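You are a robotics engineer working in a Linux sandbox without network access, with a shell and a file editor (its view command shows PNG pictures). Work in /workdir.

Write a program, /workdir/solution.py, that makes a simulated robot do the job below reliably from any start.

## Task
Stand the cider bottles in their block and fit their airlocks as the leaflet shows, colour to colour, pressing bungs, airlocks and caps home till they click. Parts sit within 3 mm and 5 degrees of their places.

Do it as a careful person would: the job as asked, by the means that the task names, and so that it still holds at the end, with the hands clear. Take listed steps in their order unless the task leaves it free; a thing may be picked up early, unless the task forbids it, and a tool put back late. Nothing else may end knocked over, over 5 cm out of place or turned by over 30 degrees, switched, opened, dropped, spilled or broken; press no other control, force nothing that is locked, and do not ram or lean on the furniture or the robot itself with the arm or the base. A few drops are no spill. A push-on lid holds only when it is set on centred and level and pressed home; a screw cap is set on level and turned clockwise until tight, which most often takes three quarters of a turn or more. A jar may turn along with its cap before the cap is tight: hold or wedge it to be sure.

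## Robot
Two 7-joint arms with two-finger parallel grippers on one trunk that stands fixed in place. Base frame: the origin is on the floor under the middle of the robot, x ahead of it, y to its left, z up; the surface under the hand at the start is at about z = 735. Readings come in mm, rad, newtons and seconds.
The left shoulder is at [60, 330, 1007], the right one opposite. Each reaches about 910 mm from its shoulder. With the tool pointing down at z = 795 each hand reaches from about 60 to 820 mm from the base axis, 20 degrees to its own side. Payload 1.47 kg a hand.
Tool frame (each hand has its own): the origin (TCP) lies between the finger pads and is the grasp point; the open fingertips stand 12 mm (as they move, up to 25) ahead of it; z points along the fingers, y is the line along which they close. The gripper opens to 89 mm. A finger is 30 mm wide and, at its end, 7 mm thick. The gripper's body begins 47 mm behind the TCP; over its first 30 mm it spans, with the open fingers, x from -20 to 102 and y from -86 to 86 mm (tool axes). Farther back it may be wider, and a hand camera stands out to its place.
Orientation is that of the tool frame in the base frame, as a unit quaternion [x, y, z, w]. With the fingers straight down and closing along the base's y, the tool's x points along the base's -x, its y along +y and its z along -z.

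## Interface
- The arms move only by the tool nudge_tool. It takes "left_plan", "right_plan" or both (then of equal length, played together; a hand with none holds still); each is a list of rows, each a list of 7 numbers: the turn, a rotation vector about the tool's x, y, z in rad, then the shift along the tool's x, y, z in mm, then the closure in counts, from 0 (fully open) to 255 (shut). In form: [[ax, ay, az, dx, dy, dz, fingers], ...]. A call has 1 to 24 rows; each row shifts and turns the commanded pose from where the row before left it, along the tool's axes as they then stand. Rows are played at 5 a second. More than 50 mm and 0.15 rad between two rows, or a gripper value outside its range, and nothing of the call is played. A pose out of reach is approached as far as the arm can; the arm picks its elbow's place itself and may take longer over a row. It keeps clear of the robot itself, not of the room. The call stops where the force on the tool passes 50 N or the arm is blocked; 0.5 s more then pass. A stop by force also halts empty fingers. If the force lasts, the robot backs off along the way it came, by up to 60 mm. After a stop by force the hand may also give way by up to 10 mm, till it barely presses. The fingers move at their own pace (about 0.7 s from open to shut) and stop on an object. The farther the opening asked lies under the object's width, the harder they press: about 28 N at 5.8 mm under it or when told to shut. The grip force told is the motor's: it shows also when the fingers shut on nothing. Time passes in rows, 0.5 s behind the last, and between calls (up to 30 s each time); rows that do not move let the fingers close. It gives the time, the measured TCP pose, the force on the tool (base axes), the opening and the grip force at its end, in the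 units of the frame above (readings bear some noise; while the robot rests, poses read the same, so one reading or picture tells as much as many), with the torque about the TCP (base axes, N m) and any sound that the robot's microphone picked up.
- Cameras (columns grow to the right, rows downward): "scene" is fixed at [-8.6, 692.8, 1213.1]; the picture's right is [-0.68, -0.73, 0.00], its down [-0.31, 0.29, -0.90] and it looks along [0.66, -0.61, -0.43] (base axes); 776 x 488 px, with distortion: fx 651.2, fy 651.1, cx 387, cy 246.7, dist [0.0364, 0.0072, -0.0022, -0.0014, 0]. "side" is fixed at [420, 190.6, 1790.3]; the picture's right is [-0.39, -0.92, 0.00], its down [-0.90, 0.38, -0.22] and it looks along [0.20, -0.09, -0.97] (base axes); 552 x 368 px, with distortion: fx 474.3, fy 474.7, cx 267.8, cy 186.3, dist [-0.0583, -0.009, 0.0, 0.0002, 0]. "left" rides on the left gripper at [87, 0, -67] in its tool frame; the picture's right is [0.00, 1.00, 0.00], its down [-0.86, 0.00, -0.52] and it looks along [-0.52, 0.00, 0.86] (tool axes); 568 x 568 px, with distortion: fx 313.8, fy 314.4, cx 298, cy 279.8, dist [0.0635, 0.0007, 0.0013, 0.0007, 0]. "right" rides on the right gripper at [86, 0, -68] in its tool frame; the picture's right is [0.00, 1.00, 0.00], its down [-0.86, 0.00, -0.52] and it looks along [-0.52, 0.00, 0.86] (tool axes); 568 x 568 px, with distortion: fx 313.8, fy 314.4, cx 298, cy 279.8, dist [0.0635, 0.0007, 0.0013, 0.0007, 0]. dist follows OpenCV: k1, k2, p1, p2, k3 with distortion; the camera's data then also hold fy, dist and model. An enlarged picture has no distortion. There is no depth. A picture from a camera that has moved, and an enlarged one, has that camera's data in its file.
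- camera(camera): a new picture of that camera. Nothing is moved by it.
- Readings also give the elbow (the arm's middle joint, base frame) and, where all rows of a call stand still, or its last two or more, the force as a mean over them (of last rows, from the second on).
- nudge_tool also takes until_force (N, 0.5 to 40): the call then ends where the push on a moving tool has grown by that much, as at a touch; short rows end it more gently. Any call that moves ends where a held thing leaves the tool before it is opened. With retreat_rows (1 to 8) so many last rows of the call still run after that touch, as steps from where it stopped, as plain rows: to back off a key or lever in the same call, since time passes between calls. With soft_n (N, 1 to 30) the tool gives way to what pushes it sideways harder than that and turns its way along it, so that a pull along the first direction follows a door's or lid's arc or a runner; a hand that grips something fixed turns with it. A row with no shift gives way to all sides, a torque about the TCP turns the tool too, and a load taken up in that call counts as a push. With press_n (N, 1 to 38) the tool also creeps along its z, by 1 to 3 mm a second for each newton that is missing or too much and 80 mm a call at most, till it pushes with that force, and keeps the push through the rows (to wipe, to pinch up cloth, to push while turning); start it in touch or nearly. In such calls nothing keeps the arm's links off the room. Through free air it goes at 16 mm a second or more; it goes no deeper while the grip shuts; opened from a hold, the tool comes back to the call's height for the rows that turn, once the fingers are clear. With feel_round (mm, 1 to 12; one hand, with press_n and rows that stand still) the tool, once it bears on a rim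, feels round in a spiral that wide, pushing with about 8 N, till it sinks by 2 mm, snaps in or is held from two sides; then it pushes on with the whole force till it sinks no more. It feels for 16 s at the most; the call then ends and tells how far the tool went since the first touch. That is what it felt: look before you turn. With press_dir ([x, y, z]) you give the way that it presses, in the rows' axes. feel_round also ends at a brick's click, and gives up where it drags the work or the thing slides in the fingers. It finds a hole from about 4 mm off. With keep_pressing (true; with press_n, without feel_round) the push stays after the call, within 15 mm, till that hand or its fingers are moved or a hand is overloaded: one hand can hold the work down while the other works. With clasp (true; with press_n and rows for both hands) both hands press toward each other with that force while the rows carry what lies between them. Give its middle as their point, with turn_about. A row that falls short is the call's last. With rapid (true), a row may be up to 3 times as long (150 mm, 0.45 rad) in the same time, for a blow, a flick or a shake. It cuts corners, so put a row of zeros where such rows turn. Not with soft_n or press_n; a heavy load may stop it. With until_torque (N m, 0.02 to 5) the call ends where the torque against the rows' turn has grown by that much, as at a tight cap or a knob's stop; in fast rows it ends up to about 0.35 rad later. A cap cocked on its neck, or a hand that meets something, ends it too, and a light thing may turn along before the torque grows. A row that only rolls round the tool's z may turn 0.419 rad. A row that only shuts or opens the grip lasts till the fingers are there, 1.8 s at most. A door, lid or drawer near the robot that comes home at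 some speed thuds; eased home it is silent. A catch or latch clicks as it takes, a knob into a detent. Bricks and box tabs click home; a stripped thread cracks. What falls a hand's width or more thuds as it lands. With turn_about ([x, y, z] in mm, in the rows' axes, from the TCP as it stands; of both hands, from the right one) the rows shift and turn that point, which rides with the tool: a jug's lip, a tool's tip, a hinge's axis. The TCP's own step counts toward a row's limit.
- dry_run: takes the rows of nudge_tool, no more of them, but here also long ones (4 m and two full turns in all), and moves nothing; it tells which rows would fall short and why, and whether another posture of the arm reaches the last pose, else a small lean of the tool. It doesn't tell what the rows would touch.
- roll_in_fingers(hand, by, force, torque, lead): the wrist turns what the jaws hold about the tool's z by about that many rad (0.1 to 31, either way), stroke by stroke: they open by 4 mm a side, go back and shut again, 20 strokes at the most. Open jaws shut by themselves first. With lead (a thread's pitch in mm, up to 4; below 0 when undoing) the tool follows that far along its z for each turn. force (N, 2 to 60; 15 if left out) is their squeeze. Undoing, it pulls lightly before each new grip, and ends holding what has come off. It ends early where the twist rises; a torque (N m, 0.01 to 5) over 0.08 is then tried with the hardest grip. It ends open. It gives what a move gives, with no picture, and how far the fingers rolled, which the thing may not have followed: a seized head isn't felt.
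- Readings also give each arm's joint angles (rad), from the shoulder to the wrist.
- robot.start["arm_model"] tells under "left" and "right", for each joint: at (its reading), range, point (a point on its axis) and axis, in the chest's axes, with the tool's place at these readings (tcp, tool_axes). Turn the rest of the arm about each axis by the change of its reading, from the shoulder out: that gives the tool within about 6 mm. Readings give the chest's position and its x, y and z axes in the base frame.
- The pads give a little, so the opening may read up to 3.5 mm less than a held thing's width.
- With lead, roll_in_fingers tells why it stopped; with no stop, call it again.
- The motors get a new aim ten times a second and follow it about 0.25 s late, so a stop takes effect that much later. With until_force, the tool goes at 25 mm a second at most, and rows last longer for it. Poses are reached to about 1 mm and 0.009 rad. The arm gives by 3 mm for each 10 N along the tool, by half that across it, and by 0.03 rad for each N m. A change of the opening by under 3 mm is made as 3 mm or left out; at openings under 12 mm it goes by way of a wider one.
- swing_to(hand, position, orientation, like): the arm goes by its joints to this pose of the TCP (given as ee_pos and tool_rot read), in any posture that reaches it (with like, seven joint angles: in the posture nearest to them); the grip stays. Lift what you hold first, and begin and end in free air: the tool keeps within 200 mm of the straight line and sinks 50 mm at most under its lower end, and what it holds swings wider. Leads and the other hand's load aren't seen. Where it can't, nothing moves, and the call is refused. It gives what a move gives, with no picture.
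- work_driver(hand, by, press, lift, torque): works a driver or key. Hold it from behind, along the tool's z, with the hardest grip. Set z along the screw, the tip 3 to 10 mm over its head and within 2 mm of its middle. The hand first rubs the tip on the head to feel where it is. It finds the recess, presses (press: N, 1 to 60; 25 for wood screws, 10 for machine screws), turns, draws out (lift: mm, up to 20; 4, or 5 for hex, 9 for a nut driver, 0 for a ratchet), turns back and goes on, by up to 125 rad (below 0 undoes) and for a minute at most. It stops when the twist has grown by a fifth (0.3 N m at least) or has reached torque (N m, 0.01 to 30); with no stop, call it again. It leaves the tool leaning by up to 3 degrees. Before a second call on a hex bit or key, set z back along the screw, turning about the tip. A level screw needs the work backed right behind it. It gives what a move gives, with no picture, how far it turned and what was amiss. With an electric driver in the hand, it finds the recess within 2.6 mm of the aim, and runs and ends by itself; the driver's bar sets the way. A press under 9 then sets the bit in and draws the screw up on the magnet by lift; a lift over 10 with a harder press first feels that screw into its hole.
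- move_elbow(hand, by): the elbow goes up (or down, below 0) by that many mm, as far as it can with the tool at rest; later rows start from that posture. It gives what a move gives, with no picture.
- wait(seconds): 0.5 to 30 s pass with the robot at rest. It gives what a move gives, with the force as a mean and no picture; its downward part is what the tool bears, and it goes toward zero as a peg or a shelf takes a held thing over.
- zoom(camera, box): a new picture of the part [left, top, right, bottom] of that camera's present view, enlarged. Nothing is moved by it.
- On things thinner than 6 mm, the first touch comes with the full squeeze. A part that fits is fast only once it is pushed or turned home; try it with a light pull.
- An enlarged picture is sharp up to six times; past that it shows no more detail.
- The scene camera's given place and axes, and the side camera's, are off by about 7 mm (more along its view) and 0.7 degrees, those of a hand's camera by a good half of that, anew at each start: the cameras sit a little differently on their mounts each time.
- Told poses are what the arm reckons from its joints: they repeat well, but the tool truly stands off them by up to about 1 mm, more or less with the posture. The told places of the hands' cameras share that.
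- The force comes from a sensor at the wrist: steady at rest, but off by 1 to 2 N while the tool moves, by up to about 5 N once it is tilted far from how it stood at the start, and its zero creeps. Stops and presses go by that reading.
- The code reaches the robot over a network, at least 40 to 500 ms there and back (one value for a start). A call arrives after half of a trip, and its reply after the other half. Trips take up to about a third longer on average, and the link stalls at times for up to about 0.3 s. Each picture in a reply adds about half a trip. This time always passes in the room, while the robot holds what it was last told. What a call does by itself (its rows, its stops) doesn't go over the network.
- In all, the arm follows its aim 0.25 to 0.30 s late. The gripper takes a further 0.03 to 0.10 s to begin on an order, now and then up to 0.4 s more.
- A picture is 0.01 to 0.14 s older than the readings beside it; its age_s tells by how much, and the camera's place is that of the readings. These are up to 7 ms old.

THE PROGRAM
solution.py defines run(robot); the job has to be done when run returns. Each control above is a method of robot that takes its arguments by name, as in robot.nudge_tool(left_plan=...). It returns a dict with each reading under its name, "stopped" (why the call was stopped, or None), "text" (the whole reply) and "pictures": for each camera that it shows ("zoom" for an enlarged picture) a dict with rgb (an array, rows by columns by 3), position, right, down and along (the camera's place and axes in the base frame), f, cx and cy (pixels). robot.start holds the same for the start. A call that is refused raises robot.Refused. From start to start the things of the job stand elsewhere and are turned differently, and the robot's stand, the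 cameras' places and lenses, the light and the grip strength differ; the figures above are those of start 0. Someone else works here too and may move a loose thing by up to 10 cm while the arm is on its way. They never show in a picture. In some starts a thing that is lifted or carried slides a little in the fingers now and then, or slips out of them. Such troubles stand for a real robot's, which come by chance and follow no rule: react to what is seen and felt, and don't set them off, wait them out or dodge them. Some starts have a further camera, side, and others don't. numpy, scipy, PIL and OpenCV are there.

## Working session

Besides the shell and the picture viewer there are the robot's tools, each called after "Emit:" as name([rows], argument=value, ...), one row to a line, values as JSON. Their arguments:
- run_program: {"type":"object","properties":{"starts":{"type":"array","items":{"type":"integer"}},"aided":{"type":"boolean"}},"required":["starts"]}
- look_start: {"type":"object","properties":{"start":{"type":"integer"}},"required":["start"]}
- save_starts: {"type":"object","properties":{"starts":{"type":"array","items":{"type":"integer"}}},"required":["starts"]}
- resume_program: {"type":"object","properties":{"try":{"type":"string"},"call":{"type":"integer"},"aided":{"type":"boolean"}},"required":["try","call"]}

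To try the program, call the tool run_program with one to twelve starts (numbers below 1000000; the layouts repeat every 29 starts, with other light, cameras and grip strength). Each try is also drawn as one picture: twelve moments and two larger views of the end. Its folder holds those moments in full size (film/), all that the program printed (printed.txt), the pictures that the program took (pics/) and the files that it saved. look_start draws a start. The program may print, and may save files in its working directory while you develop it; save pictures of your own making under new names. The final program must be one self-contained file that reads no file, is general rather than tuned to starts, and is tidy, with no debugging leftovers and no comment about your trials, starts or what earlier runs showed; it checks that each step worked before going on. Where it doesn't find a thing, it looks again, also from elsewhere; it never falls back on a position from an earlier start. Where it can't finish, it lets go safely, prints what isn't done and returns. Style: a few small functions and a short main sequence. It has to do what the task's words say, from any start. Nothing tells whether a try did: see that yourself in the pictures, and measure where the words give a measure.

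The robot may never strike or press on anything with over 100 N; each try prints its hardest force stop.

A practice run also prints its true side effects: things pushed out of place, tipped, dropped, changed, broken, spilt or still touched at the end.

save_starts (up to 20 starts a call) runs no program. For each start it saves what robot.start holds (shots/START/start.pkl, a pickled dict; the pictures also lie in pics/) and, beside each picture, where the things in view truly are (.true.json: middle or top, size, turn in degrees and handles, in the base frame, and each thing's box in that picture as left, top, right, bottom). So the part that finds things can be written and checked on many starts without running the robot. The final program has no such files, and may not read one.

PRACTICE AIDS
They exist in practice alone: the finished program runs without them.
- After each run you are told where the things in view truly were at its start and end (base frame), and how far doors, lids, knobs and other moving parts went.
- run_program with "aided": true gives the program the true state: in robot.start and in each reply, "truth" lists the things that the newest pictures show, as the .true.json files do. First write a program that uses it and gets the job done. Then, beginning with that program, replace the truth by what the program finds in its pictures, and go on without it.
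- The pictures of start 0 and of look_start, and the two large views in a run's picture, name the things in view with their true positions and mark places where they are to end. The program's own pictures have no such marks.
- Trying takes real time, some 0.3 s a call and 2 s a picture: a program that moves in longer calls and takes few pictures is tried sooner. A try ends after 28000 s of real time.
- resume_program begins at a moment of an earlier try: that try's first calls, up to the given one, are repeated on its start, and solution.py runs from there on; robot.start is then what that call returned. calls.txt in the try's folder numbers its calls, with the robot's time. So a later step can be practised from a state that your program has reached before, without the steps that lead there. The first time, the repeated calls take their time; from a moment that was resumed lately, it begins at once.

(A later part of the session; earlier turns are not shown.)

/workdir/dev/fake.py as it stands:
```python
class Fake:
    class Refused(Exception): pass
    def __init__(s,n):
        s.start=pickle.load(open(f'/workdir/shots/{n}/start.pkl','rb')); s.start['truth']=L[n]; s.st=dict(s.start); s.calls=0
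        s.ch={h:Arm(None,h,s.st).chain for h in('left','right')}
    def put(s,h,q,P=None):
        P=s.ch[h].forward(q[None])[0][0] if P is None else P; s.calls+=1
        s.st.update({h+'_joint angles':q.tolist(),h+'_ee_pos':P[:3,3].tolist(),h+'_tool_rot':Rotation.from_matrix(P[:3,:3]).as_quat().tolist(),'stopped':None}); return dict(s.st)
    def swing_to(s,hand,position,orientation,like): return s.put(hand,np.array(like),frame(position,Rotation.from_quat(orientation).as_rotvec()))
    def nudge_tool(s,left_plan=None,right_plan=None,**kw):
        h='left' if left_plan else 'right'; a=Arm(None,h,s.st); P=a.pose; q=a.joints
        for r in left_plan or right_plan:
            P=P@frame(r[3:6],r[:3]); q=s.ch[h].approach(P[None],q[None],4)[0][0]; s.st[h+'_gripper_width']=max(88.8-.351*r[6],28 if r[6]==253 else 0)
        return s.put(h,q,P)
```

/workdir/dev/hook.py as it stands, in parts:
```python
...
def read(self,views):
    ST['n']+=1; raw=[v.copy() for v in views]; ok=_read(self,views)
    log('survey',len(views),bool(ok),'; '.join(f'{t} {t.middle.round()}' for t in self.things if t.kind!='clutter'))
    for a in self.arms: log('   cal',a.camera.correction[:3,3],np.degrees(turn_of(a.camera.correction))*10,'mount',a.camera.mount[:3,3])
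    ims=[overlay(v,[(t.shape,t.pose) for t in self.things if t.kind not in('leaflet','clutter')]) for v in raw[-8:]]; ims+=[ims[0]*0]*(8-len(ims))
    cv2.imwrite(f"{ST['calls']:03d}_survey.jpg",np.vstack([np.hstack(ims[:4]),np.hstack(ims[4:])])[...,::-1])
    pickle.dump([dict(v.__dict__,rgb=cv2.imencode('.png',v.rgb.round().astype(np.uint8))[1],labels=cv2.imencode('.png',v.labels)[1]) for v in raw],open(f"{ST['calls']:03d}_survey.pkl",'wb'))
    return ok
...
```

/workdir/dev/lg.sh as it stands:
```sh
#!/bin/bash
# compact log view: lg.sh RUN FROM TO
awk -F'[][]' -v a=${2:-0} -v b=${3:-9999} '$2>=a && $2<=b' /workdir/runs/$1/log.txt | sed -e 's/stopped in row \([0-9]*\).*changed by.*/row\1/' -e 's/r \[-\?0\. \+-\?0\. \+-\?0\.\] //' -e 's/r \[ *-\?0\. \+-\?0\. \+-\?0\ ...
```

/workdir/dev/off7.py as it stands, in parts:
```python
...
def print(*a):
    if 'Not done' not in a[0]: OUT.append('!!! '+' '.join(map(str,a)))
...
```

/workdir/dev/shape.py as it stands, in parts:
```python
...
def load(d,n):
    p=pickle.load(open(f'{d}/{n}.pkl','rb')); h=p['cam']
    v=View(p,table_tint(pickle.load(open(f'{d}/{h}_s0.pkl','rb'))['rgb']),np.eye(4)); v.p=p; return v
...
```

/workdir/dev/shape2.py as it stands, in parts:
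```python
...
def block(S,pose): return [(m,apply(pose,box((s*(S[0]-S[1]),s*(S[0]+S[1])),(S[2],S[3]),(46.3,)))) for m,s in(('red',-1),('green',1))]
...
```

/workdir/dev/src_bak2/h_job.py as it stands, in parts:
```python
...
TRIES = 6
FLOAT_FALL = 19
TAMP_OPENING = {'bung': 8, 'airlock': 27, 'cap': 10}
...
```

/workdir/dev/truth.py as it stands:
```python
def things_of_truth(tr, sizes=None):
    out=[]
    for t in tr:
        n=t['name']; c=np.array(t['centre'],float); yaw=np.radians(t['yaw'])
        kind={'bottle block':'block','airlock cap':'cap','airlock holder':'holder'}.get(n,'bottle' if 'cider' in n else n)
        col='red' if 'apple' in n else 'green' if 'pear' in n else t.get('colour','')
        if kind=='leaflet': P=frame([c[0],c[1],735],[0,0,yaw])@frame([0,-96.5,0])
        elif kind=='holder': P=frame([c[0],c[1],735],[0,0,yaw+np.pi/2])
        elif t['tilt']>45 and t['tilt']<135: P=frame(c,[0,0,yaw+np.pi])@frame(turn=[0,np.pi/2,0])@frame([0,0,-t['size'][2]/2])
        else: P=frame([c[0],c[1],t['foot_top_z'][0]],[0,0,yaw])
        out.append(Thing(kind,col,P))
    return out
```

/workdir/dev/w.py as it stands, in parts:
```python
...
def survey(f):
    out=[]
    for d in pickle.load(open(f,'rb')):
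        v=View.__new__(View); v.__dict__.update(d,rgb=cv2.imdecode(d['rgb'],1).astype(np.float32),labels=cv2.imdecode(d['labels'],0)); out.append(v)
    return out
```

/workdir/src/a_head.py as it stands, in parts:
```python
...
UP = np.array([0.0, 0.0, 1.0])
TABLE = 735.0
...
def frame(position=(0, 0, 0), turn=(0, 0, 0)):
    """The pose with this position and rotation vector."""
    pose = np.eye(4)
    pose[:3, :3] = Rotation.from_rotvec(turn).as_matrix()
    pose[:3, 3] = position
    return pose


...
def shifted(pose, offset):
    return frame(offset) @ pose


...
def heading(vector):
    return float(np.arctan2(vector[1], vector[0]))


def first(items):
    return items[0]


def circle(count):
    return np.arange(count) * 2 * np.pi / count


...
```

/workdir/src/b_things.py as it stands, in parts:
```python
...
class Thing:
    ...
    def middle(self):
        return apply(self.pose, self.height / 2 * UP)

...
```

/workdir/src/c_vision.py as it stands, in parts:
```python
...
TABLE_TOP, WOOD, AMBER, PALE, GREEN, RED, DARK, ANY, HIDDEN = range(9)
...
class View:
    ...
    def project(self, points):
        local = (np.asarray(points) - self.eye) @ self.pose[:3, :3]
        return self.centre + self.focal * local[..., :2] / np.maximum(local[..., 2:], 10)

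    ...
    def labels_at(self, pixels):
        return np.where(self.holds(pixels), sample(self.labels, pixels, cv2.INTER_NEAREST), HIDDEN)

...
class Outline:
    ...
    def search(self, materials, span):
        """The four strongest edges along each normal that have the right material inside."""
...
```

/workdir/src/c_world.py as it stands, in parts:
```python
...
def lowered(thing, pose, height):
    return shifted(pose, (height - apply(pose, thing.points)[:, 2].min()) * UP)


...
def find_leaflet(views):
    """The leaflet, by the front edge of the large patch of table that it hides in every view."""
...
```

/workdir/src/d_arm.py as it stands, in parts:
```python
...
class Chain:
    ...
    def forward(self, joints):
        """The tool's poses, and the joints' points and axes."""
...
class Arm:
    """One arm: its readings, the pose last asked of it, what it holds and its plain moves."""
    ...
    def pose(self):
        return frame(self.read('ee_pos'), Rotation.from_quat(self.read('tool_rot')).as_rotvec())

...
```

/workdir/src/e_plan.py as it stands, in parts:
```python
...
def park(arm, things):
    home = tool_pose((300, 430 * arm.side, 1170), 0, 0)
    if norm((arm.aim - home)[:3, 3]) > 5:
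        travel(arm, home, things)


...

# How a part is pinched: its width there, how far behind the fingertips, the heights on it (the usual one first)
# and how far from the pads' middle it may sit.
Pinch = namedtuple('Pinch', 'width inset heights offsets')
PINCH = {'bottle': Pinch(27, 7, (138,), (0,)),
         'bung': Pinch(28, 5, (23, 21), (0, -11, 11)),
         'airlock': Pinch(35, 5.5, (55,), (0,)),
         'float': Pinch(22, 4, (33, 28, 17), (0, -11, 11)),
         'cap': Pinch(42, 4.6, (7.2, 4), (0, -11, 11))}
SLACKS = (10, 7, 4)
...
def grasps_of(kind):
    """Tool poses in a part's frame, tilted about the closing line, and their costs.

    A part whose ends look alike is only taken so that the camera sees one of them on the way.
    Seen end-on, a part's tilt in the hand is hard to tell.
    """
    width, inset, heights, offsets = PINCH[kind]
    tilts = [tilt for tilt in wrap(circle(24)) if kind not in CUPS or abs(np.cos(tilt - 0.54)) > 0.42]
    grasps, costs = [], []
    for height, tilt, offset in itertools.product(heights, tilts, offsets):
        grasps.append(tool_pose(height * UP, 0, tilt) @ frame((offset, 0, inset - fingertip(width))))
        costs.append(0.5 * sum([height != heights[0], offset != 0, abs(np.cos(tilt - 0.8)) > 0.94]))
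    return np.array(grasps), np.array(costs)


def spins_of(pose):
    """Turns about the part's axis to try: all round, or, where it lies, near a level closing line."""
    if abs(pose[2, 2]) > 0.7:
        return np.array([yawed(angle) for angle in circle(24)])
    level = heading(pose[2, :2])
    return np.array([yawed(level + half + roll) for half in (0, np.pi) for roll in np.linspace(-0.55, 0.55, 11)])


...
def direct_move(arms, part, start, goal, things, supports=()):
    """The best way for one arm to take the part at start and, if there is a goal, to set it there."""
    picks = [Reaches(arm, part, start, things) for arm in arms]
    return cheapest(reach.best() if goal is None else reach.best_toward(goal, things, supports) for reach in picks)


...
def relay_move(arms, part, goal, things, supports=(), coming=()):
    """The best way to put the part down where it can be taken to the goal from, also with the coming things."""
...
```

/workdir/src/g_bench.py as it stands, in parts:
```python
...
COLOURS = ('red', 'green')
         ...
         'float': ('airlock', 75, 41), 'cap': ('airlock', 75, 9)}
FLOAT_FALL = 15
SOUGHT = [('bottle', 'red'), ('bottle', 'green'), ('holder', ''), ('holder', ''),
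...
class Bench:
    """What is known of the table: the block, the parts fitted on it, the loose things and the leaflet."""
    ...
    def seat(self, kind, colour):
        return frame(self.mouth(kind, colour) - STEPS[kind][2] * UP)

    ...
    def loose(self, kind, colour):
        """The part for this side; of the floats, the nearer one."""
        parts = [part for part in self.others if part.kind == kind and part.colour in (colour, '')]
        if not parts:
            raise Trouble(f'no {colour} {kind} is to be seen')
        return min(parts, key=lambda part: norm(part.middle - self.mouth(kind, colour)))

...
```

```bash
cd /workdir; W=700 dev/lg.sh 021_start15 | grep -E "survey|PRINT|== " | cut -c1-620 | head -30
```

```text
[32] survey 8 True block [704. 92. 758.]; leaflet [958. 28. 868.]; red bottle [828. 310. 810.]; green bottle [ 884. -209. 764.]; holder [ 745. -207. 748.]; holder [261. 371. 748.]; red airlock [615. 348. 752.]; green airlock [879. 209. 752.]; red cap [514. -48. 742.]; green cap [ 603. -110. 742.]; red bung [518. 238. 750.]; green bung [ 703. -111. 750.]; float [755. 193. 753.]; float [660. 271. 753.]
[32] == pick red bottle [828.2 309.9 810.1] left cost 1.0 phi 30 
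[62] PRINT Trouble: no hand can get at the green bottle.
[83] survey 8 True block [704. 93. 758.]; red bottle [648. 98. 822.]; leaflet [956. 36. 868.]; green bottle [ 882. -214. 764.]; holder [ 745. -208. 748.]; holder [743. 390. 748.]; red airlock [615. 348. 752.]; green airlock [879. 209. 752.]; red cap [514. -48. 742.]; green cap [ 603. -110. 742.]; red bung [517. 238. 750.]; green bung [ 704. -111. 750.]; float [755. 193. 753.]; float [659. 271. 753.]
[83] PRINT Trouble: no hand can get at the green bottle.
[105] survey 8 False block [704. 93. 758.]; red bottle [649. 98. 822.]; leaflet [956. 38. 868.]; holder [ 745. -207. 748.]; holder [261. 370. 748.]; red airlock [615. 348. 752.]; green airlock [880. 209. 752.]; red cap [513. -48. 742.]; green cap [ 603. -110. 742.]; red bung [517. 238. 750.]; green bung [ 702. -112. 750.]; float [755. 193. 753.]; float [659. 270. 753.]
[124] survey 16 True block [704. 93. 758.]; red bottle [649. 98. 822.]; leaflet [956. 36. 868.]; green bottle [ 880. -209. 810.]; holder [ 745. -207. 748.]; holder [743. 389. 748.]; red airlock [615. 348. 752.]; green airlock [879. 209. 752.]; red cap [512. -49. 742.]; green cap [ 603. -110. 742.]; red bung [517. 237. 750.]; green bung [ 702. -112. 750.]; float [755. 193. 753.]; float [659. 270. 753.]
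[124] == pick green bottle [ 880. -209.4 810.1] right cost 2.1 phi 45 
[145] == pick red bung [517.4 237.4 750.1] left cost 0.4 phi -0 
[175] == pick green bung [ 702. -112.1 750.1] left cost 1.1 phi -15 
[203] == pick red airlock [615.2 347.7 752.5] left cost 2.2 phi 45 
[229] PRINT Trouble: no hand can get at the green airlock.
[252] survey 8 True block [704. 93. 758.]; red bottle [647. 99. 822.]; green bottle [760. 102. 821.]; red bung [648. 100. 896.]; green bung [761. 103. 895.]; red airlock [649. 99. 929.]; leaflet [952. 14. 868.]; holder [ 745. -208. 748.]; holder [261. 371. 748.]; green airlock [879. 209. 752.]; red cap [513. -48. 742.]; green cap [ 603. -110. 742.]; float [659. 271. 753.]; float [755. 193. 753.]
[252] PRINT Trouble: no hand can get at the green airlock.
[274] survey 8 True block [704. 93. 758.]; red bottle [647. 99. 822.]; green bottle [760. 102. 821.]; red bung [648. 99. 896.]; green bung [760. 103. 895.]; red airlock [649. 99. 929.]; leaflet [954. 20. 868.]; holder [ 745. -208. 748.]; holder [262. 371. 748.]; green airlock [879. 209. 752.]; red cap [514. -47. 742.]; green cap [ 604. -109. 742.]; float [659. 271. 753.]; float [755. 193. 753.]
[274] PRINT Trouble: no hand can get at the green airlock.
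[296] survey 8 True block [704. 92. 758.]; red bottle [647. 99. 822.]; green bottle [760. 102. 821.]; red bung [648. 99. 896.]; green bung [761. 103. 895.]; red airlock [649. 99. 929.]; leaflet [952. 20. 868.]; holder [ 745. -207. 748.]; holder [261. 371. 748.]; green airlock [880. 209. 752.]; red cap [513. -48. 742.]; green cap [ 603. -110. 742.]; float [755. 193. 753.]; float [659. 271. 753.]
[296] PRINT Trouble: no hand can get at the green airlock.
[318] survey 8 True block [704. 92. 758.]; red bottle [648. 99. 822.]; green bottle [760. 102. 821.]; red bung [648. 99. 896.]; green bung [761. 103. 895.]; red airlock [649. 99. 929.]; leaflet [950. 12. 868.]; holder [ 745. -207. 748.]; holder [261. 371. 748.]; green airlock [879. 209. 752.]; red cap [514. -47. 742.]; green cap [ 603. -110. 742.]; float [659. 271. 753.]; float [755. 193. 753.]
[318] PRINT Trouble: no hand can get at the green airlock.
[340] survey 8 True block [705. 92. 758.]; red bottle [648. 98. 822.]; green bottle [760. 101. 821.]; red bung [649. 99. 896.]; green bung [761. 102. 895.]; red airlock [650. 99. 929.]; leaflet [954. 20. 868.]; holder [ 744. -207. 748.]; holder [262. 370. 748.]; green airlock [880. 208. 752.]; red cap [513. -48. 742.]; green cap [ 604. -108. 742.]; float [660. 270. 753.]; float [755. 192. 753.]
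[340] PRINT Trouble: no hand can get at the green airlock.
[362] survey 8 True block [704. 92. 758.]; red bottle [648. 98. 822.]; green bottle [760. 102. 821.]; red bung [649. 99. 896.]; green bung [761. 102. 895.]; red airlock [650. 99. 929.]; leaflet [952. 10. 868.]; holder [ 745. -207. 748.]; holder [261. 371. 748.]; green airlock [880. 209. 752.]; red cap [514. -48. 742.]; green cap [ 603. -110. 742.]; float [660. 271. 753.]; float [755. 193. 753.]
[362] PRINT Trouble: no hand can get at the green airlock.
[384] survey 8 True block [704. 93. 758.]; red bottle [648. 99. 822.]; green bottle [760. 102. 821.]; red bung [648. 100. 896.]; green bung [761. 103. 895.]; red airlock [649. 100. 929.]; leaflet [950. 18. 868.]; holder [ 744. -208. 748.]; holder [261. 371. 748.]; green airlock [880. 209. 752.]; red cap [512. -48. 742.]; green cap [ 603. -110. 742.]; float [659. 271. 753.]; float [755. 193. 753.]
[384] PRINT Trouble: no hand can get at the green airlock.
[406] survey 8 True block [704. 93. 758.]; red bottle [648. 99. 822.]; green bottle [760. 102. 821.]; red bung [648. 100. 896.]; green bung [761. 103. 895.]; red airlock [649. 99. 929.]; leaflet [956. 38. 868.]; holder [ 745. -207. 748.]; holder [261. 371. 748.]; green airlock [879. 208. 752.]; red cap [514. -48. 742.]; green cap [ 603. -110. 742.]; float [755. 193. 753.]; float [659. 271. 753.]
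[406] PRINT Trouble: no hand can get at the green airlock.
[428] survey 8 True block [704. 94. 758.]; red bottle [648. 100. 822.]; green bottle [760. 103. 821.]; red bung [649. 100. 896.]; green bung [761. 104. 895.]; red airlock [650. 100. 929.]; leaflet [954. 20. 868.]; holder [ 745. -207. 748.]; holder [261. 365. 748.]; green airlock [879. 209. 752.]; red cap [514. -44. 742.]; green cap [ 603. -110. 742.]; float [754. 193. 753.]; float [659. 271. 753.]
[428] PRINT Trouble: no hand can get at the green airlock.
```

View /workdir/runs/021_start15/032_survey.jpg

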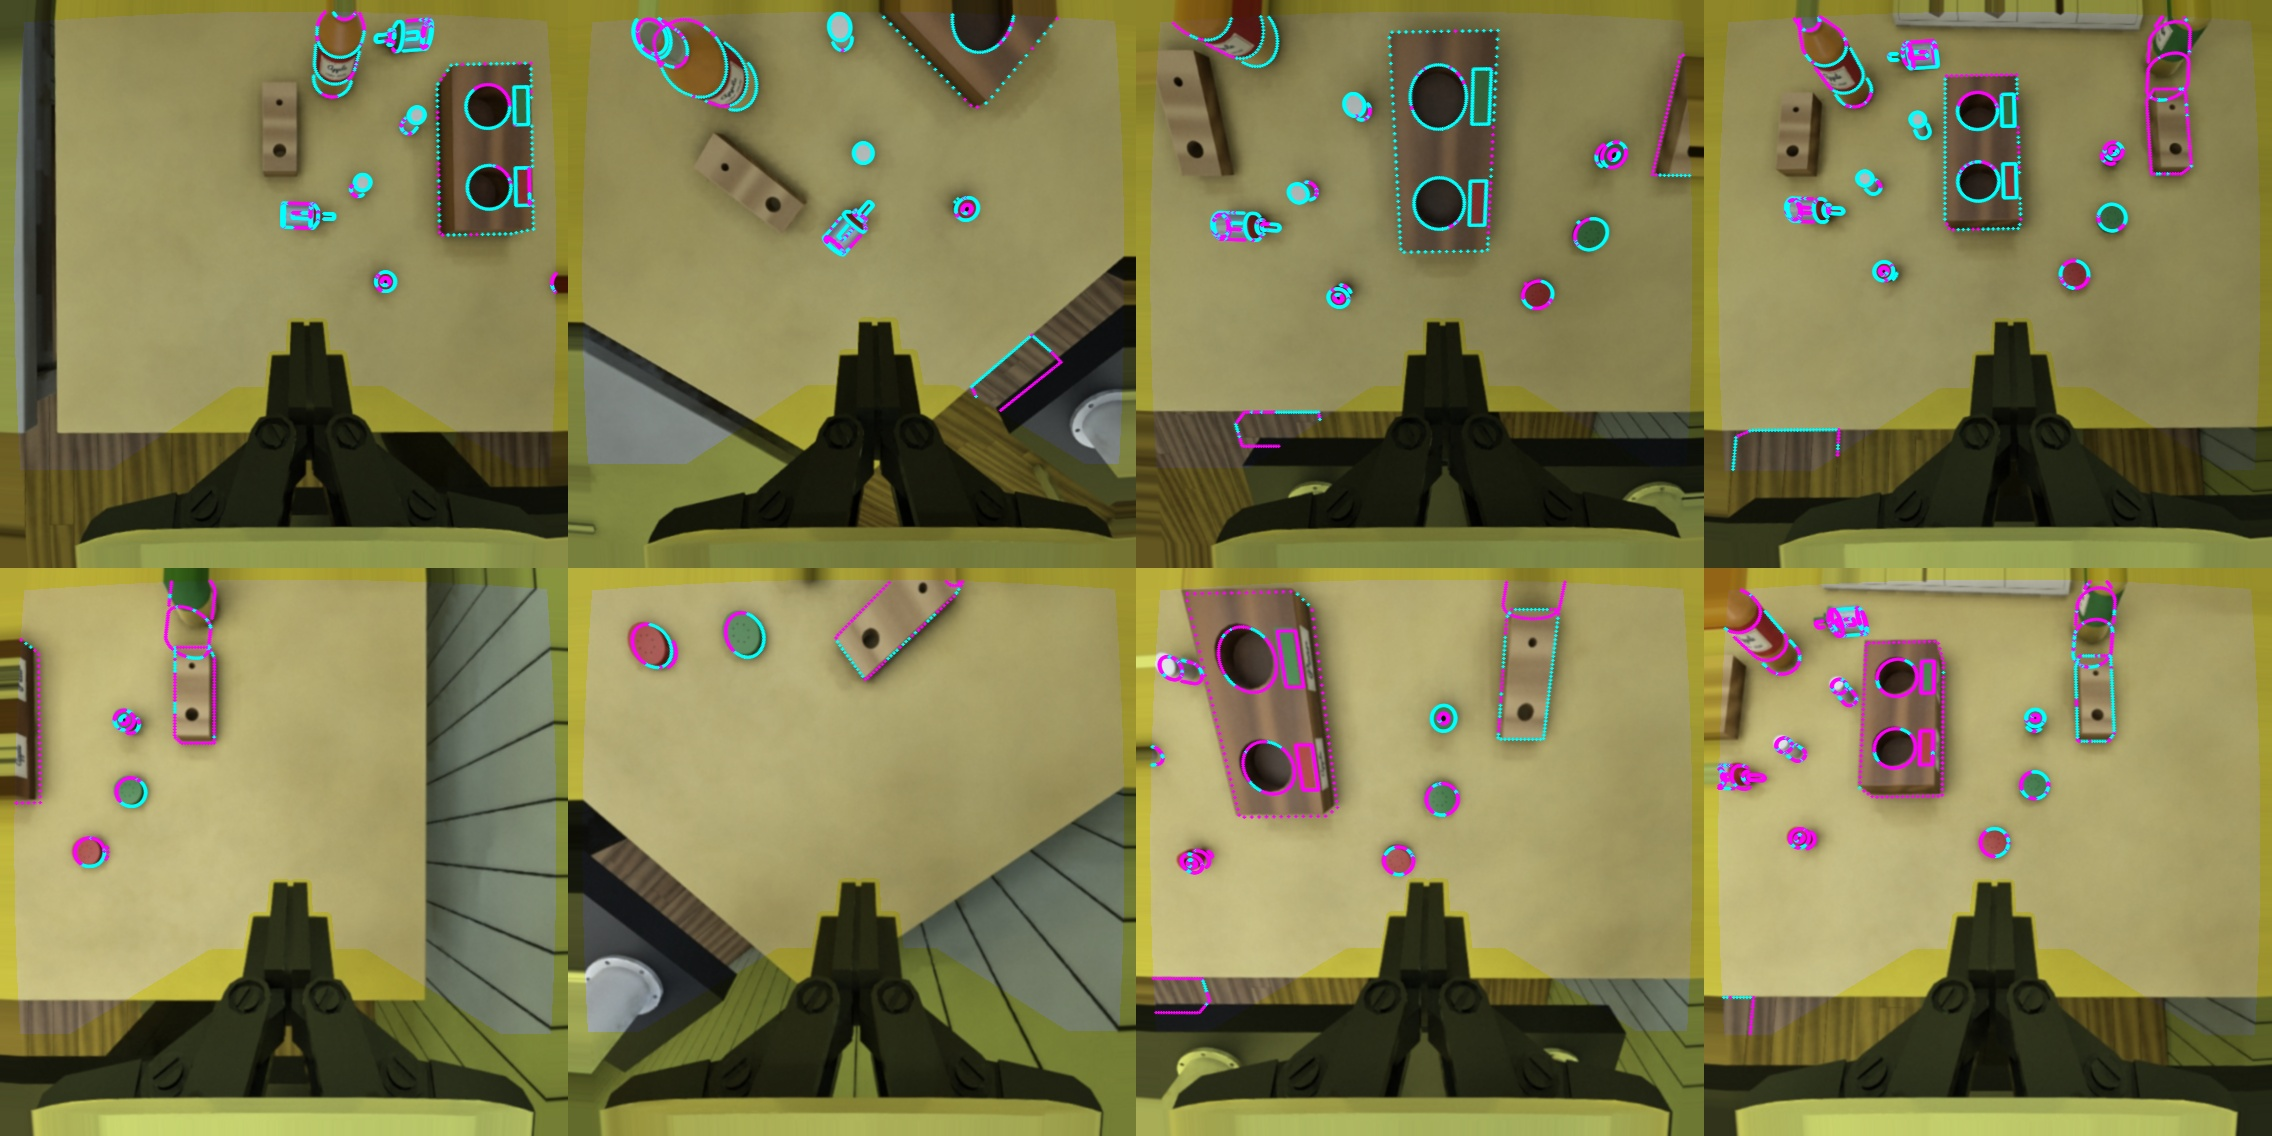

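```bash
cd /workdir; cat dev/off7.py; cat dev/base.py; ls shots | tr '\n' ' '; python3 -c "
import json,glob
for f in sorted(glob.glob('shots/15/pics/*.true.json'))[:1]:
    d=json.load(open(f)); 
    for t in (d if isinstance(d,list) else d.get('things',d)): print({k:v for k,v in t.items() if k!='box'})
"
```

```text
exec(open('/workdir/dev/w.py').read())
exec(open('/workdir/dev/fake.py').read())
import builtins
MODE=sys.argv[1]
def locate(arm,thing,things,spread,point=None,radius=None):
    if point is not None:
        eye=apply(arm.pose,arm.camera.mount[:3,3]); rim=point+lathe((2,PINCH[arm.load.kind].width/2+4)); ln=sight_lines(eye,rim)
        seen=np.all([t.distance(ln).min(1)>0 for t in (arm.load.at(arm.load_pose),*[t for t in things if t is not arm.load])],0).mean()
        OUT.append(f'v{seen:.1f}/{np.degrees(angle_between(eye-point,UP)):.0f}/{norm(eye-point):.0f}' if seen<.95 or angle_between(eye-point,UP)>.8 else '')
def check_grip(arm): arm.load.pose=arm.load_pose
def is_turned_over(part,view): return False
def press(arm,kind): return True
def is_stuck(*a): return False
def survey(self):
    if self.block: return
    T=things_of_truth(L[S]); self.block=[t for t in T if t.kind=='block'][0]; self.others=[t for t in T if t is not self.block]
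    rng=np.random.default_rng(S)
    for a in self.arms[::-1]: park(a,[Thing('clutter','',frame((300,0,TABLE)))])
    for t in self.others:
        if t.kind in STEPS and MODE!='n':
            tilt={'l':{'float':90,'bung':68,'bottle':90,'cap':90},'i':{'float':180,'bung':180,'cap':180,'airlock':180}}[MODE].get(t.kind)
            if tilt is None: continue
            for _ in range(30):
                P=lowered(t,frame(t.middle,(0,0,rng.uniform(0,7)))@frame(turn=(0,np.radians(tilt),0))@frame(-t.height/2*UP),TABLE)
                if min(o.distance(apply(P,t.points)).min() for o in T if o is not t)>1: t.pose=P; break
Bench.survey=survey
_pick=pick
def pick(move,part,things):
    G=move.grasp
    OUT.append(f"|{part.kind[:2]} {move.arm.name[0]}{move.cost:.1f} {np.degrees(np.arctan2(G[2,0],-G[2,2])):.0f}{'R' if move.spot is not None else ''}")
    return _pick(move,part,things)
def print(*a):
    if 'Not done' not in a[0]: OUT.append('!!! '+' '.join(map(str,a)))
TRIES=2
for S in map(int,sys.argv[2:]):
    OUT=[]; t0=time.time(); F=Fake(S); run(F)
    builtins.print(S,' '.join(o for o in OUT if o)[:700],F.calls,f'{time.time()-t0:.0f}s',flush=True)
import numpy as np, pickle, cv2
from scipy.spatial.transform import Rotation as Rot
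from PIL import Image
np.set_printoptions(precision=2,suppress=True,linewidth=200)
class B:
    def __init__(s,robot):
        s.r=robot; s.st=dict(robot.start); s.g={'left':0,'right':0}
    def upd(s,r):
        s.st.update({k:v for k,v in r.items() if k!='pictures'}); return r
    def pose(s,h):
        return np.array(s.st[h+'_ee_pos'],float), Rot.from_quat(s.st[h+'_tool_rot']).as_matrix()
    def rows(s,h,p,R,step=45,ang=0.14):
        p0,R0=s.pose(h); p=np.array(p,float)
        rv=Rot.from_matrix(R0.T@R).as_rotvec()
        n=int(max(1,np.ceil(np.linalg.norm(p-p0)/step),np.ceil(np.linalg.norm(rv)/ang)))
        out=[]
        for i in range(n):
            Ri=R0@Rot.from_rotvec(rv*i/n).as_matrix()
            out.append([*map(float,rv/n),*map(float,Ri.T@(p-p0)/n),s.g[h]])
        return out
    def go(s,h,p,R,step=45,**kw):
        rows=s.rows(h,p,R,step)
        for i in range(0,len(rows),24):
            r=s.upd(s.r.nudge_tool(**{h+'_plan':rows[i:i+24]},**kw))
            if r['stopped']: print('STOP',r['stopped']); break
        q,Q=s.pose(h)
        print('go',h,np.array(p,float),'err',q-p,np.degrees(Rot.from_matrix(Q@R.T).as_rotvec()),'q',np.array(s.st[h+'_joint angles']),'F',s.st[h+'_force'],'t',s.st['time_s'])
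        return r
    def grip(s,h,c):
        s.g[h]=int(c)
        r=s.upd(s.r.nudge_tool(**{h+'_plan':[[0,0,0,0,0,0,s.g[h]]]*2}))
        print('grip',c,r[h+'_gripper_width'],r[h+'_gripper_force'],r[h+'_force'])
        return r
    def shot(s,name,cam,box=None):
        r=s.r.camera(camera=cam) if box is None else s.r.zoom(camera=cam,box=[int(b) for b in box])
        p=list(r['pictures'].values())[0]
        p=dict(p); p['state']={k:v for k,v in s.st.items() if k not in('pictures','text','arm_model')}; p['cam']=cam; p['box']=box; p['truth']=r.get('truth')
        pickle.dump(p,open(name+'.pkl','wb')); Image.fromarray(p['rgb']).save(name+'.png')
        return p
def tool(az,tilt):
    """fingers lean toward azimuth az by tilt; camera on the az side"""
    a,t=np.radians(az),np.radians(tilt)
    h=np.array([np.cos(a),np.sin(a),0]); up=np.array([0,0,1.])
    z=np.sin(t)*h-np.cos(t)*up; x=np.cos(t)*h+np.sin(t)*up
    return np.column_stack([x,np.cross(z,x),z])
def proj(p,X):
    d=np.asarray(X,float)-p['position']
    z=d@p['along']; x=d@p['right']/z; y=d@p['down']/z
    if 'dist' in p:
        k1,k2,p1,p2,k3=p['dist']; r2=x*x+y*y; k=1+r2*(k1+r2*(k2+r2*k3))
        x,y=x*k+2*p1*x*y+p2*(r2+2*x*x), y*k+p1*(r2+2*y*y)+2*p2*x*y
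    return np.stack([p['cx']+p['f']*x,p['cy']+p.get('fy',p['f'])*y],-1)
0 1 10 11 12 13 14 15 16 17 18 19 2 20 21 22 23 24 25 26 27 28 3 4 5 6 7 8 9 {'name': 'bottle block', 'centre': [704.0, 92.0, 758.0], 'size': [230.0, 110.0, 46.0], 'yaw': 1.0, 'tilt': 0, 'foot_top_z': [735.0, 781.0]}
{'name': 'apple cider bottle', 'centre': [828.0, 309.0, 810.0], 'size': [58.0, 58.0, 150.0], 'yaw': -92.0, 'tilt': 0, 'foot_top_z': [735.0, 885.0]}
{'name': 'float', 'centre': [659.0, 271.0, 752.0], 'size': [23.0, 22.0, 35.0], 'yaw': 123.0, 'tilt': 0, 'foot_top_z': [735.0, 770.0]}
{'name': 'pear cider bottle', 'centre': [879.0, -210.0, 810.0], 'size': [58.0, 58.0, 150.0], 'yaw': 172.0, 'tilt': 0, 'foot_top_z': [735.0, 885.0]}
{'name': 'float', 'centre': [755.0, 193.0, 752.0], 'size': [23.0, 22.0, 35.0], 'yaw': 165.0, 'tilt': 0, 'foot_top_z': [735.0, 770.0]}
{'name': 'bung', 'centre': [517.0, 238.0, 750.0], 'size': [29.0, 27.0, 30.0], 'yaw': 160.0, 'tilt': 0, 'foot_top_z': [735.0, 765.0]}
{'name': 'airlock', 'centre': [615.0, 348.0, 753.0], 'size': [36.0, 36.0, 75.0], 'yaw': -92.0, 'tilt': 90, 'foot_top_z': [735.0, 771.0]}
{'name': 'airlock cap', 'centre': [511.0, -49.0, 741.0], 'size': [43.0, 42.0, 13.0], 'yaw': -59.0, 'tilt': 0, 'foot_top_z': [735.0, 748.0]}
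{'name': 'bung', 'centre': [702.0, -113.0, 750.0], 'size': [29.0, 27.0, 30.0], 'yaw': 161.0, 'tilt': 0, 'foot_top_z': [735.0, 765.0]}
{'name': 'airlock', 'centre': [880.0, 209.0, 753.0], 'size': [36.0, 36.0, 75.0], 'yaw': 94.0, 'tilt': 90, 'foot_top_z': [735.0, 771.0]}
{'name': 'airlock cap', 'centre': [602.0, -111.0, 741.0], 'size': [43.0, 42.0, 13.0], 'yaw': 157.0, 'tilt': 0, 'foot_top_z': [735.0, 748.0]}
```

```bash
cd /workdir; cat dev/w.py dev/fake.py; python3 - <<'E'
import pickle,numpy as np
L=pickle.load(open('/workdir/dev/layouts.pkl','rb'))
print(type(L), len(L))
import collections
names=collections.Counter(t['name'] for s in (L.values() if isinstance(L,dict) else L) for t in s); print(names)
for n in names:
    P=np.array([t['centre'] for s in (L.values() if isinstance(L,dict) else L) for t in s if t['name']==n]); print(n,P.min(0),P.max(0))
E
grep -h -o "leaflet \[[^]]*\]" runs/0{18,21}_start*/log.txt -m1
```

```text
import sys,pickle,glob,time,os
for m in sorted(glob.glob('/workdir/src/*.py')): exec(open(m).read())
exec(open('/workdir/dev/truth.py').read())
from PIL import Image
np.set_printoptions(precision=2,suppress=True,linewidth=220)
L=pickle.load(open('/workdir/dev/layouts.pkl','rb'))
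def rec(f,mask=False):
    r=pickle.load(open(f,'rb')); p=dict(r['pic'],rgb=cv2.imdecode(r['png'],1)); v=View(p,r['tint'],np.eye(4)); v.pose=r['pose']; v.raw=p['rgb']
    if mask: v.labels[np.unpackbits(r['hidden']).reshape(v.labels.shape)>0]=HIDDEN
    r['view']=v; r['t']=Thing(*r['thing']); return r
def overlay(v,items,k=1):
    im=cv2.resize(np.clip(v.rgb,0,255).astype(np.uint8),None,fx=k,fy=k)
    for shape,pose in items:
        o=Outline(v,shape,pose,1.0)
        good=(o.strengths*(np.abs(o.offsets)<.3+.6*o.grain)).max(1) if len(o.points) else []
        for p,g in zip(o.pixels,good): cv2.circle(im,tuple(np.round(((p+.5)*k-.5)*16).astype(int)),20,(0,255,255) if g>.4 else (255,0,255),-1,cv2.LINE_AA,4)
    return im
def montage(ims,cols,size=420,name='m.png'):
    ims=[cv2.resize(i,(size,size),interpolation=cv2.INTER_AREA) for i in ims]; ims+=[ims[0]*0]*(-len(ims)%cols)
    Image.fromarray(np.vstack([np.hstack(ims[i:i+cols]) for i in range(0,len(ims),cols)])).save(name)
def survey(f):
    out=[]
    for d in pickle.load(open(f,'rb')):
        v=View.__new__(View); v.__dict__.update(d,rgb=cv2.imdecode(d['rgb'],1).astype(np.float32),labels=cv2.imdecode(d['labels'],0)); out.append(v)
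    return out
class Fake:
    class Refused(Exception): pass
    def __init__(s,n):
        s.start=pickle.load(open(f'/workdir/shots/{n}/start.pkl','rb')); s.start['truth']=L[n]; s.st=dict(s.start); s.calls=0
        s.ch={h:Arm(None,h,s.st).chain for h in('left','right')}
    def put(s,h,q,P=None):
        P=s.ch[h].forward(q[None])[0][0] if P is None else P; s.calls+=1
        s.st.update({h+'_joint angles':q.tolist(),h+'_ee_pos':P[:3,3].tolist(),h+'_tool_rot':Rotation.from_matrix(P[:3,:3]).as_quat().tolist(),'stopped':None}); return dict(s.st)
    def swing_to(s,hand,position,orientation,like): return s.put(hand,np.array(like),frame(position,Rotation.from_quat(orientation).as_rotvec()))
    def nudge_tool(s,left_plan=None,right_plan=None,**kw):
        h='left' if left_plan else 'right'; a=Arm(None,h,s.st); P=a.pose; q=a.joints
        for r in left_plan or right_plan:
            P=P@frame(r[3:6],r[:3]); q=s.ch[h].approach(P[None],q[None],4)[0][0]; s.st[h+'_gripper_width']=max(88.8-.351*r[6],28 if r[6]==253 else 0)
        return s.put(h,q,P)
<class 'dict'> 29
Counter({'float': 58, 'bung': 58, 'airlock': 58, 'airlock cap': 58, 'airlock holder': 43, 'bottle block': 29, 'apple cider bottle': 29, 'pear cider bottle': 29})
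bottle block [ 413. -140.  758.] [725. 157. 758.]
apple cider bottle [ 411. -237.  810.] [907. 464. 810.]
float [ 366. -410.  752.] [842. 501. 752.]
pear cider bottle [ 405. -305.  810.] [879.  54. 810.]
bung [ 393. -447.  747.] [823. 543. 759.]
airlock [ 431. -410.  752.] [880. 579. 778.]
airlock cap [ 333. -408.  741.] [847. 498. 741.]
airlock holder [ 528. -410.  748.] [744. 440. 748.]
leaflet [906. 202. 868.]
leaflet [898. 128. 868.]
leaflet [948.  24. 868.]
leaflet [852.  68. 868.]
leaflet [844. 130. 868.]
leaflet [848. -34. 868.]
leaflet [852.   0. 868.]
leaflet [854.  96. 868.]
leaflet [816.  68. 868.]
leaflet [914. 182. 868.]
leaflet [958.  28. 868.]
leaflet [ 880. -114.  868.]
leaflet [922. -34. 868.]
leaflet [852.  -6. 868.]
leaflet [852.  68. 868.]
leaflet [866.  18. 868.]
leaflet [848.  56. 868.]
leaflet [878.  26. 868.]
leaflet [802. 140. 868.]
leaflet [804. -12. 868.]
```

```bash
cd /workdir; cat > dev/lf.py <<'E'
exec(open('/workdir/dev/w.py').read())
import re
out={}
for f in sorted(glob.glob('/workdir/runs/*_start*/*_survey.pkl')):
    s=int(re.search(r'start(\d+)',f).group(1))%29
    if s in out: continue
    try: V=survey(f)
    except Exception as e: continue
    l=find_leaflet(V)
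    if l: out[s]=l.pose; print(s,l.pose[:3,3],round(np.degrees(heading(l.pose[:3,0]))),f.split('/')[-2])
pickle.dump(out,open('/workdir/dev/leaflets.pkl','wb')); print(sorted(set(range(29))-set(out)))
E
OMP_NUM_THREADS=1 python3 dev/lf.py; cat dev/truth.py
```

```text
0 [874. 206. 735.] -86 013_start0
5 [842. -40. 735.] -92 014_start5
14 [856.  48. 735.] -90 015_start14
3 [854. -78. 735.] -89 015_start3
1 [906. 202. 735.] -89 018_start1
10 [898. 128. 735.] -91 018_start10
11 [948.  24. 735.] -89 018_start11
2 [852.  68. 735.] -82 018_start2
4 [844. 130. 735.] -88 018_start4
6 [848. -34. 735.] -91 018_start6
7 [852.   0. 735.] -92 018_start7
8 [854.  96. 735.] -86 018_start8
12 [816.  68. 735.] -91 021_start12
13 [914. 182. 735.] -89 021_start13
15 [958.  28. 735.] -91 021_start15
16 [ 880. -114.  735.] -90 021_start16
18 [922. -34. 735.] -92 021_start18
19 [852.  -6. 735.] -89 021_start19
20 [866.  18. 735.] -92 021_start20
21 [848.  56. 735.] -86 021_start21
22 [878.  26. 735.] -89 021_start22
27 [802. 140. 735.] -88 021_start27
28 [804. -12. 735.] -90 021_start28
[9, 17, 23, 24, 25, 26]
def things_of_truth(tr, sizes=None):
    out=[]
    for t in tr:
        n=t['name']; c=np.array(t['centre'],float); yaw=np.radians(t['yaw'])
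        kind={'bottle block':'block','airlock cap':'cap','airlock holder':'holder'}.get(n,'bottle' if 'cider' in n else n)
        col='red' if 'apple' in n else 'green' if 'pear' in n else t.get('colour','')
        if kind=='leaflet': P=frame([c[0],c[1],735],[0,0,yaw])@frame([0,-96.5,0])
        elif kind=='holder': P=frame([c[0],c[1],735],[0,0,yaw+np.pi/2])
        elif t['tilt']>45 and t['tilt']<135: P=frame(c,[0,0,yaw+np.pi])@frame(turn=[0,np.pi/2,0])@frame([0,0,-t['size'][2]/2])
        else: P=frame([c[0],c[1],t['foot_top_z'][0]],[0,0,yaw])
        out.append(Thing(kind,col,P))
    return out
```

```bash
cd /workdir; python3 - <<'E'
s=open('dev/off7.py').read()
s=s.replace("self.others=[t for t in T if t is not self.block]\n","self.others=[t for t in T if t is not self.block]\n    LF=pickle.load(open('/workdir/dev/leaflets.pkl','rb')); far=max(t.middle[0] for t in T)\n    self.others.append(Thing('leaflet','',LF.get(S,frame((max(far+60,800),self.block.middle[1],TABLE),(0,0,-np.pi/2)))))\n")
open('dev/off7.py','w').write(s)
E
export OMP_NUM_THREADS=1; time python3 dev/off7.py n 15
```

```text
15 |ai l3.0 90R |bo l1.0 -30 v0.1/32/223 |bo r2.4 -45R |bo l0.6 15 v0.8/5/280 |bu l0.4 0 |bu l1.1 15 |ai l1.9 -45 |ai l2.5 -60 v1.0/63/132 |fl l1.4 0 |fl l1.5 -30 v1.0/47/149 |ca l0.5 0 |ca l1.6 -30 v1.0/50/141 229 29s
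real	0m29.712s
user	0m29.482s
sys	0m0.608s
```

```bash
cd /workdir; cat > dev/q1.py <<'E'
exec(open('/workdir/dev/w.py').read())
exec(open('/workdir/dev/fake.py').read())
F=Fake(15); rd=dict(F.start); l,r=Arm(F,'left',rd),Arm(F,'right',rd); l.other,r.other=r,l
b=Bench([l,r])
for a in (r,l): park(a,b.things)
V=survey('/workdir/runs/021_start15/032_survey.pkl'); print(b.read(V))
for t in b.things: print(t,t.middle,t.pose[:3,2])
part=b.loose('airlock','green')
coming=[Thing('bottle',c,b.seat('bottle',c)) for c in COLOURS]
for dx in (0,-2,2):
  for dy in (0,-2,2):
    P=shifted(part.pose,(dx,dy,0))
    print(dx,dy,direct_move(b.arms,part,P,None,b.things).cost,direct_move(b.arms,part,P,None,b.things+coming).cost)
print(relay_move(b.arms,part,None,b.things,coming=coming).cost)
E
OMP_NUM_THREADS=1 python3 dev/q1.py
```

```text
True
block [704.2   92.46 758.15] [0. 0. 1.]
leaflet [958.  28. 868.] [ 0. -0.  1.]
red bottle [828.17 309.92 810.1 ] [0. 0. 1.]
green bottle [ 883.62 -209.4   764.3 ] [ 0.99 -0.11  0.  ]
holder [ 745.15 -206.77  748.  ] [0. 0. 1.]
holder [261.2  370.99 748.  ] [0. 0. 1.]
red airlock [615.3  347.96 752.5 ] [0.03 1.   0.  ]
green airlock [879.33 209.22 752.5 ] [ 0.07 -1.    0.  ]
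red cap [513.78 -47.8  741.7 ] [0. 0. 1.]
green cap [ 603.46 -109.95  741.7 ] [0. 0. 1.]
red bung [517.64 237.69 750.1 ] [0. 0. 1.]
green bung [ 703.42 -110.55  750.1 ] [0. 0. 1.]
float [755.25 193.09 752.7 ] [0. 0. 1.]
float [659.53 270.85 752.7 ] [0. 0. 1.]
0 0 inf inf
0 -2 inf inf
0 2 inf inf
-2 0 inf inf
-2 -2 inf inf
-2 2 inf inf
2 0 inf inf
2 -2 inf inf
2 2 inf inf
inf
```

```bash
cd /workdir; cat >> dev/q1.py <<'E'
T=things_of_truth(L[15]); ta=[t for t in T if t.kind=='airlock' and t.middle[0]>800][0]; print(ta.pose,part.pose)
print('truthpose',direct_move(b.arms,part,ta.pose,None,b.things).cost)
for t in b.things:
    if t is not part: print('without',t,direct_move(b.arms,part,part.pose,None,[o for o in b.things if o is not t]).cost,direct_move(b.arms,part,ta.pose,None,[o for o in b.things if o is not t]).cost)
m=direct_move(b.arms,part,part.pose,None,[]);print(m.cost,m.tool)
E
OMP_NUM_THREADS=1 python3 dev/q1.py | tail -28
```

```text
2 -2 inf inf
2 2 inf inf
inf
[[  0.     1.     0.07 877.38]
 [ -0.     0.07  -1.   246.41]
 [ -1.     0.     0.   753.  ]
 [  0.     0.     0.     1.  ]] [[  0.     1.     0.07 876.55]
 [ -0.     0.07  -1.   246.71]
 [ -1.     0.     0.   752.5 ]
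 [  0.     0.     0.     1.  ]]
truthpose 2.5536356281561754
without block inf 2.5536356281561754
without leaflet inf 2.5536356281561754
without red bottle inf 2.5536356281561754
without green bottle inf 2.5536356281561754
without holder inf 2.5536356281561754
without holder inf 2.5536356281561754
without red airlock inf 2.5536356281561754
without red cap inf 2.5536356281561754
without green cap inf 2.5536356281561754
without red bung inf 2.5536356281561754
without green bung inf 2.5536356281561754
without float inf 2.372823854657466
without float inf 2.5536356281561754
inf [[  0.52   0.85  -0.07 882.  ]
 [  0.04   0.06   1.   173.3 ]
 [  0.85  -0.52  -0.   752.5 ]
 [  0.     0.     0.     1.  ]]
```

```bash
cd /workdir; cat > dev/q2.py <<'E'
exec(open('/workdir/dev/w.py').read())
exec(open('/workdir/dev/fake.py').read())
F=Fake(15); rd=dict(F.start); l,r=Arm(F,'left',rd),Arm(F,'right',rd); l.other,r.other=r,l
b=Bench([l,r])
for a in (r,l): park(a,b.things)
q=np.tile([0,.9,0,0,0,1.1,0],(12,1)).astype(float); q[:,3]=np.linspace(0,1.1,12)
P,pts,ax=l.chain.forward(q); print(np.c_[q[:,3],norm(pts[:,4]-pts[:,0],axis=1)].T)
print(l.chain.limits)
part=Thing('airlock','red')
def far(yaw,y):
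    lo,hi=700,1100
    while hi-lo>3:
        x=(lo+hi)/2
        P=lowered(part,frame((x,y,0),(0,0,yaw))@frame(turn=(0,np.pi/2,0))@frame(-37.5*UP),TABLE)
        if direct_move([l],part,P,None,[]).cost<np.inf: lo=x
        else: hi=x
    return round(lo)
for y in (0,200,400): print(y,[far(a,y) for a in circle(8)])
for s in L:
    for t in L[s]:
        if t['centre'][0]>815 or abs(t['centre'][1])>480: print(s,t['name'],t['centre'],t['yaw'],t['tilt'])
E
OMP_NUM_THREADS=1 python3 dev/q2.py
```

```text
[[  0.     0.1    0.2    0.3    0.4    0.5    0.6    0.7    0.8    0.9    1.     1.1 ]
 [636.03 641.63 645.65 648.06 648.86 648.05 645.63 641.61 636.   628.81 620.06 609.77]]
[[-2.93 -1.9  -2.93  0.6  -2.93 -1.54 -2.93]
 [ 2.93  1.94  2.93  3.04  2.93  2.99  2.93]]
0 [859, 800, 816, 892, 894, 816, 800, 859]
200 [919, 866, 877, 923, 953, 884, 870, 897]
400 [925, 897, 880, 898, 959, 920, 883, 880]
1 pear cider bottle [821.0, -21.0, 810.0] -79.0 0
1 airlock [624.0, 579.0, 753.0] 8.0 90
1 airlock cap [821.0, 485.0, 741.0] 0.0 0
2 airlock cap [660.0, 495.0, 741.0] -118.0 0
2 airlock cap [847.0, -301.0, 741.0] 64.0 0
7 airlock cap [736.0, 498.0, 741.0] -24.0 0
8 float [842.0, -142.0, 752.0] -7.0 0
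10 float [676.0, 501.0, 752.0] -86.0 0
10 bung [730.0, 543.0, 750.0] -80.0 0
11 apple cider bottle [866.0, 46.0, 810.0] -115.0 0
15 apple cider bottle [828.0, 309.0, 810.0] -92.0 0
15 pear cider bottle [879.0, -210.0, 810.0] 172.0 0
15 airlock [880.0, 209.0, 753.0] 94.0 90
16 float [825.0, -287.0, 752.0] -13.0 0
16 airlock cap [825.0, 33.0, 741.0] 29.0 0
18 apple cider bottle [834.0, -85.0, 810.0] 75.0 0
24 apple cider bottle [907.0, 336.0, 810.0] 171.0 0
24 airlock [827.0, 19.0, 753.0] 144.0 90
25 bung [823.0, 40.0, 750.0] 153.0 0
26 pear cider bottle [851.0, -242.0, 810.0] -9.0 0
27 airlock cap [825.0, 477.0, 741.0] 52.0 0
28 airlock cap [840.0, -291.0, 741.0] -115.0 0
```

```bash
cd /workdir; cp -r src dev/src_bak3; python3 - <<'E'
s=open('src/e_plan.py').read()
s=s.replace("""# How a part is pinched: its width there, how far behind the fingertips, the heights on it (the usual one first)
# and how far from the pads' middle it may sit.
Pinch = namedtuple('Pinch', 'width inset heights offsets')
PINCH = {'bottle': Pinch(27, 7, (138,), (0,)),
         'bung': Pinch(28, 5, (23, 21), (0, -11, 11)),
         'airlock': Pinch(35, 5.5, (55,), (0,)),
         'float': Pinch(22, 4, (33, 28, 17), (0, -11, 11)),
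         'cap': Pinch(42, 4.6, (7.2, 4), (0, -11, 11))}""","""# How a part is pinched: its width there, how far behind the fingertips, at what height on it and how far from the
# pads' middle. The usual value comes first.
Pinch = namedtuple('Pinch', 'width insets heights offsets')
PINCH = {'bottle': Pinch(27, (7,), (138,), (0,)),
         'bung': Pinch(28, (5,), (23, 21), (0, -11, 11)),
         'airlock': Pinch(35, (5.5, 1.5), (55,), (0,)),
         'float': Pinch(22, (4,), (29, 31, 17), (0, -11, 11)),
         'cap': Pinch(42, (4.6,), (7.2, 4), (0, -11, 11))}""")
s=s.replace("width, inset, heights, offsets = PINCH[kind]","width, insets, heights, offsets = PINCH[kind]")
s=s.replace("for height, tilt, offset in itertools.product(heights, tilts, offsets):","for inset, height, tilt, offset in itertools.product(insets, heights, tilts, offsets):")
s=s.replace("costs.append(0.5 * sum([height != heights[0], offset != 0, abs(np.cos(tilt - 0.8)) > 0.94]))","costs.append(insets[0] - inset + 0.5 * sum([height != heights[0], offset != 0, abs(np.cos(tilt - 0.8)) > 0.94]))")
s=s.replace("np.linspace(-0.55, 0.55, 11)","np.linspace(-0.7, 0.7, 15)")
open('src/e_plan.py','w').write(s)
s=open('src/g_bench.py').read()
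s=s.replace("FLOAT_FALL = 15","FLOAT_FALL = 19")
open('src/g_bench.py','w').write(s)
E
grep -n "inset" src/*.py | grep -v e_plan; OMP_NUM_THREADS=1 python3 dev/q2.py | sed -n 5,7p
```

```text
0 [866, 844, 861, 898, 902, 861, 844, 866]
200 [922, 894, 920, 933, 958, 914, 914, 908]
400 [930, 908, 925, 925, 964, 931, 928, 903]
```

```bash
cd /workdir; cat > dev/q3.py <<'E'
exec(open('/workdir/dev/w.py').read())
import re
done=set()
for f in sorted(glob.glob('/workdir/runs/0*_start*/*_survey.pkl')):
    s=int(re.search(r'start(\d+)',f).group(1))%29
    if s in done: continue
    try: V=survey(f)
    except Exception: continue
    done.add(s)
    xs,ys=np.arange(100,1200,4.),np.arange(-800,1000,4.)
    grid=np.dstack([*np.meshgrid(xs,ys),np.full((len(ys),len(xs)),TABLE)])
    lab=np.array([v.labels_at(v.project(grid)) for v in V]); T=(lab==TABLE_TOP).sum(0)>=np.maximum(1,.6*(lab!=HIDDEN).sum(0))
    cx=T[np.abs(ys)<350].mean(0)>.5; cy=T[:,(xs>400)&(xs<700)].mean(1)>.5
    print(s,xs[cx][[0,-1]],ys[cy][[0,-1]],end=' | ')
E
OMP_NUM_THREADS=1 python3 dev/q3.py
```

```text
0 [240. 876.] [-556.  736.] | 5 [188. 840.] [-656.  636.] | 14 [196. 852.] [-604.  688.] | 3 [184. 852.] [-656.  644.] | 1 [240. 900.] [-508.  784.] | 10 [240. 896.] [-508.  788.] | 11 [284. 944.] [-608.  688.] | 2 [192. 856.] [-556.  740.] | 4 [196. 840.] [-608.  692.] | 6 [196. 848.] [-656.  636.] | 7 [196. 844.] [-556.  736.] | 8 [220. 852.] [-600.  692.] | 12 [196. 812.] [-708.  588.] | 13 [236. 908.] [-556.  736.] | 15 [288. 944.] [-552.  736.] | 16 [192. 872.] [-752.  536.] | 18 [236. 920.] [-652.  640.] | 19 [188. 852.] [-656.  636.] | 20 [200. 864.] [-656.  636.] | 21 [200. 852.] [-556.  736.] | 22 [204. 872.] [-656.  636.] | 27 [196. 800.] [-556.  736.] | 28 [184. 800.] [-656.  640.] | 
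```

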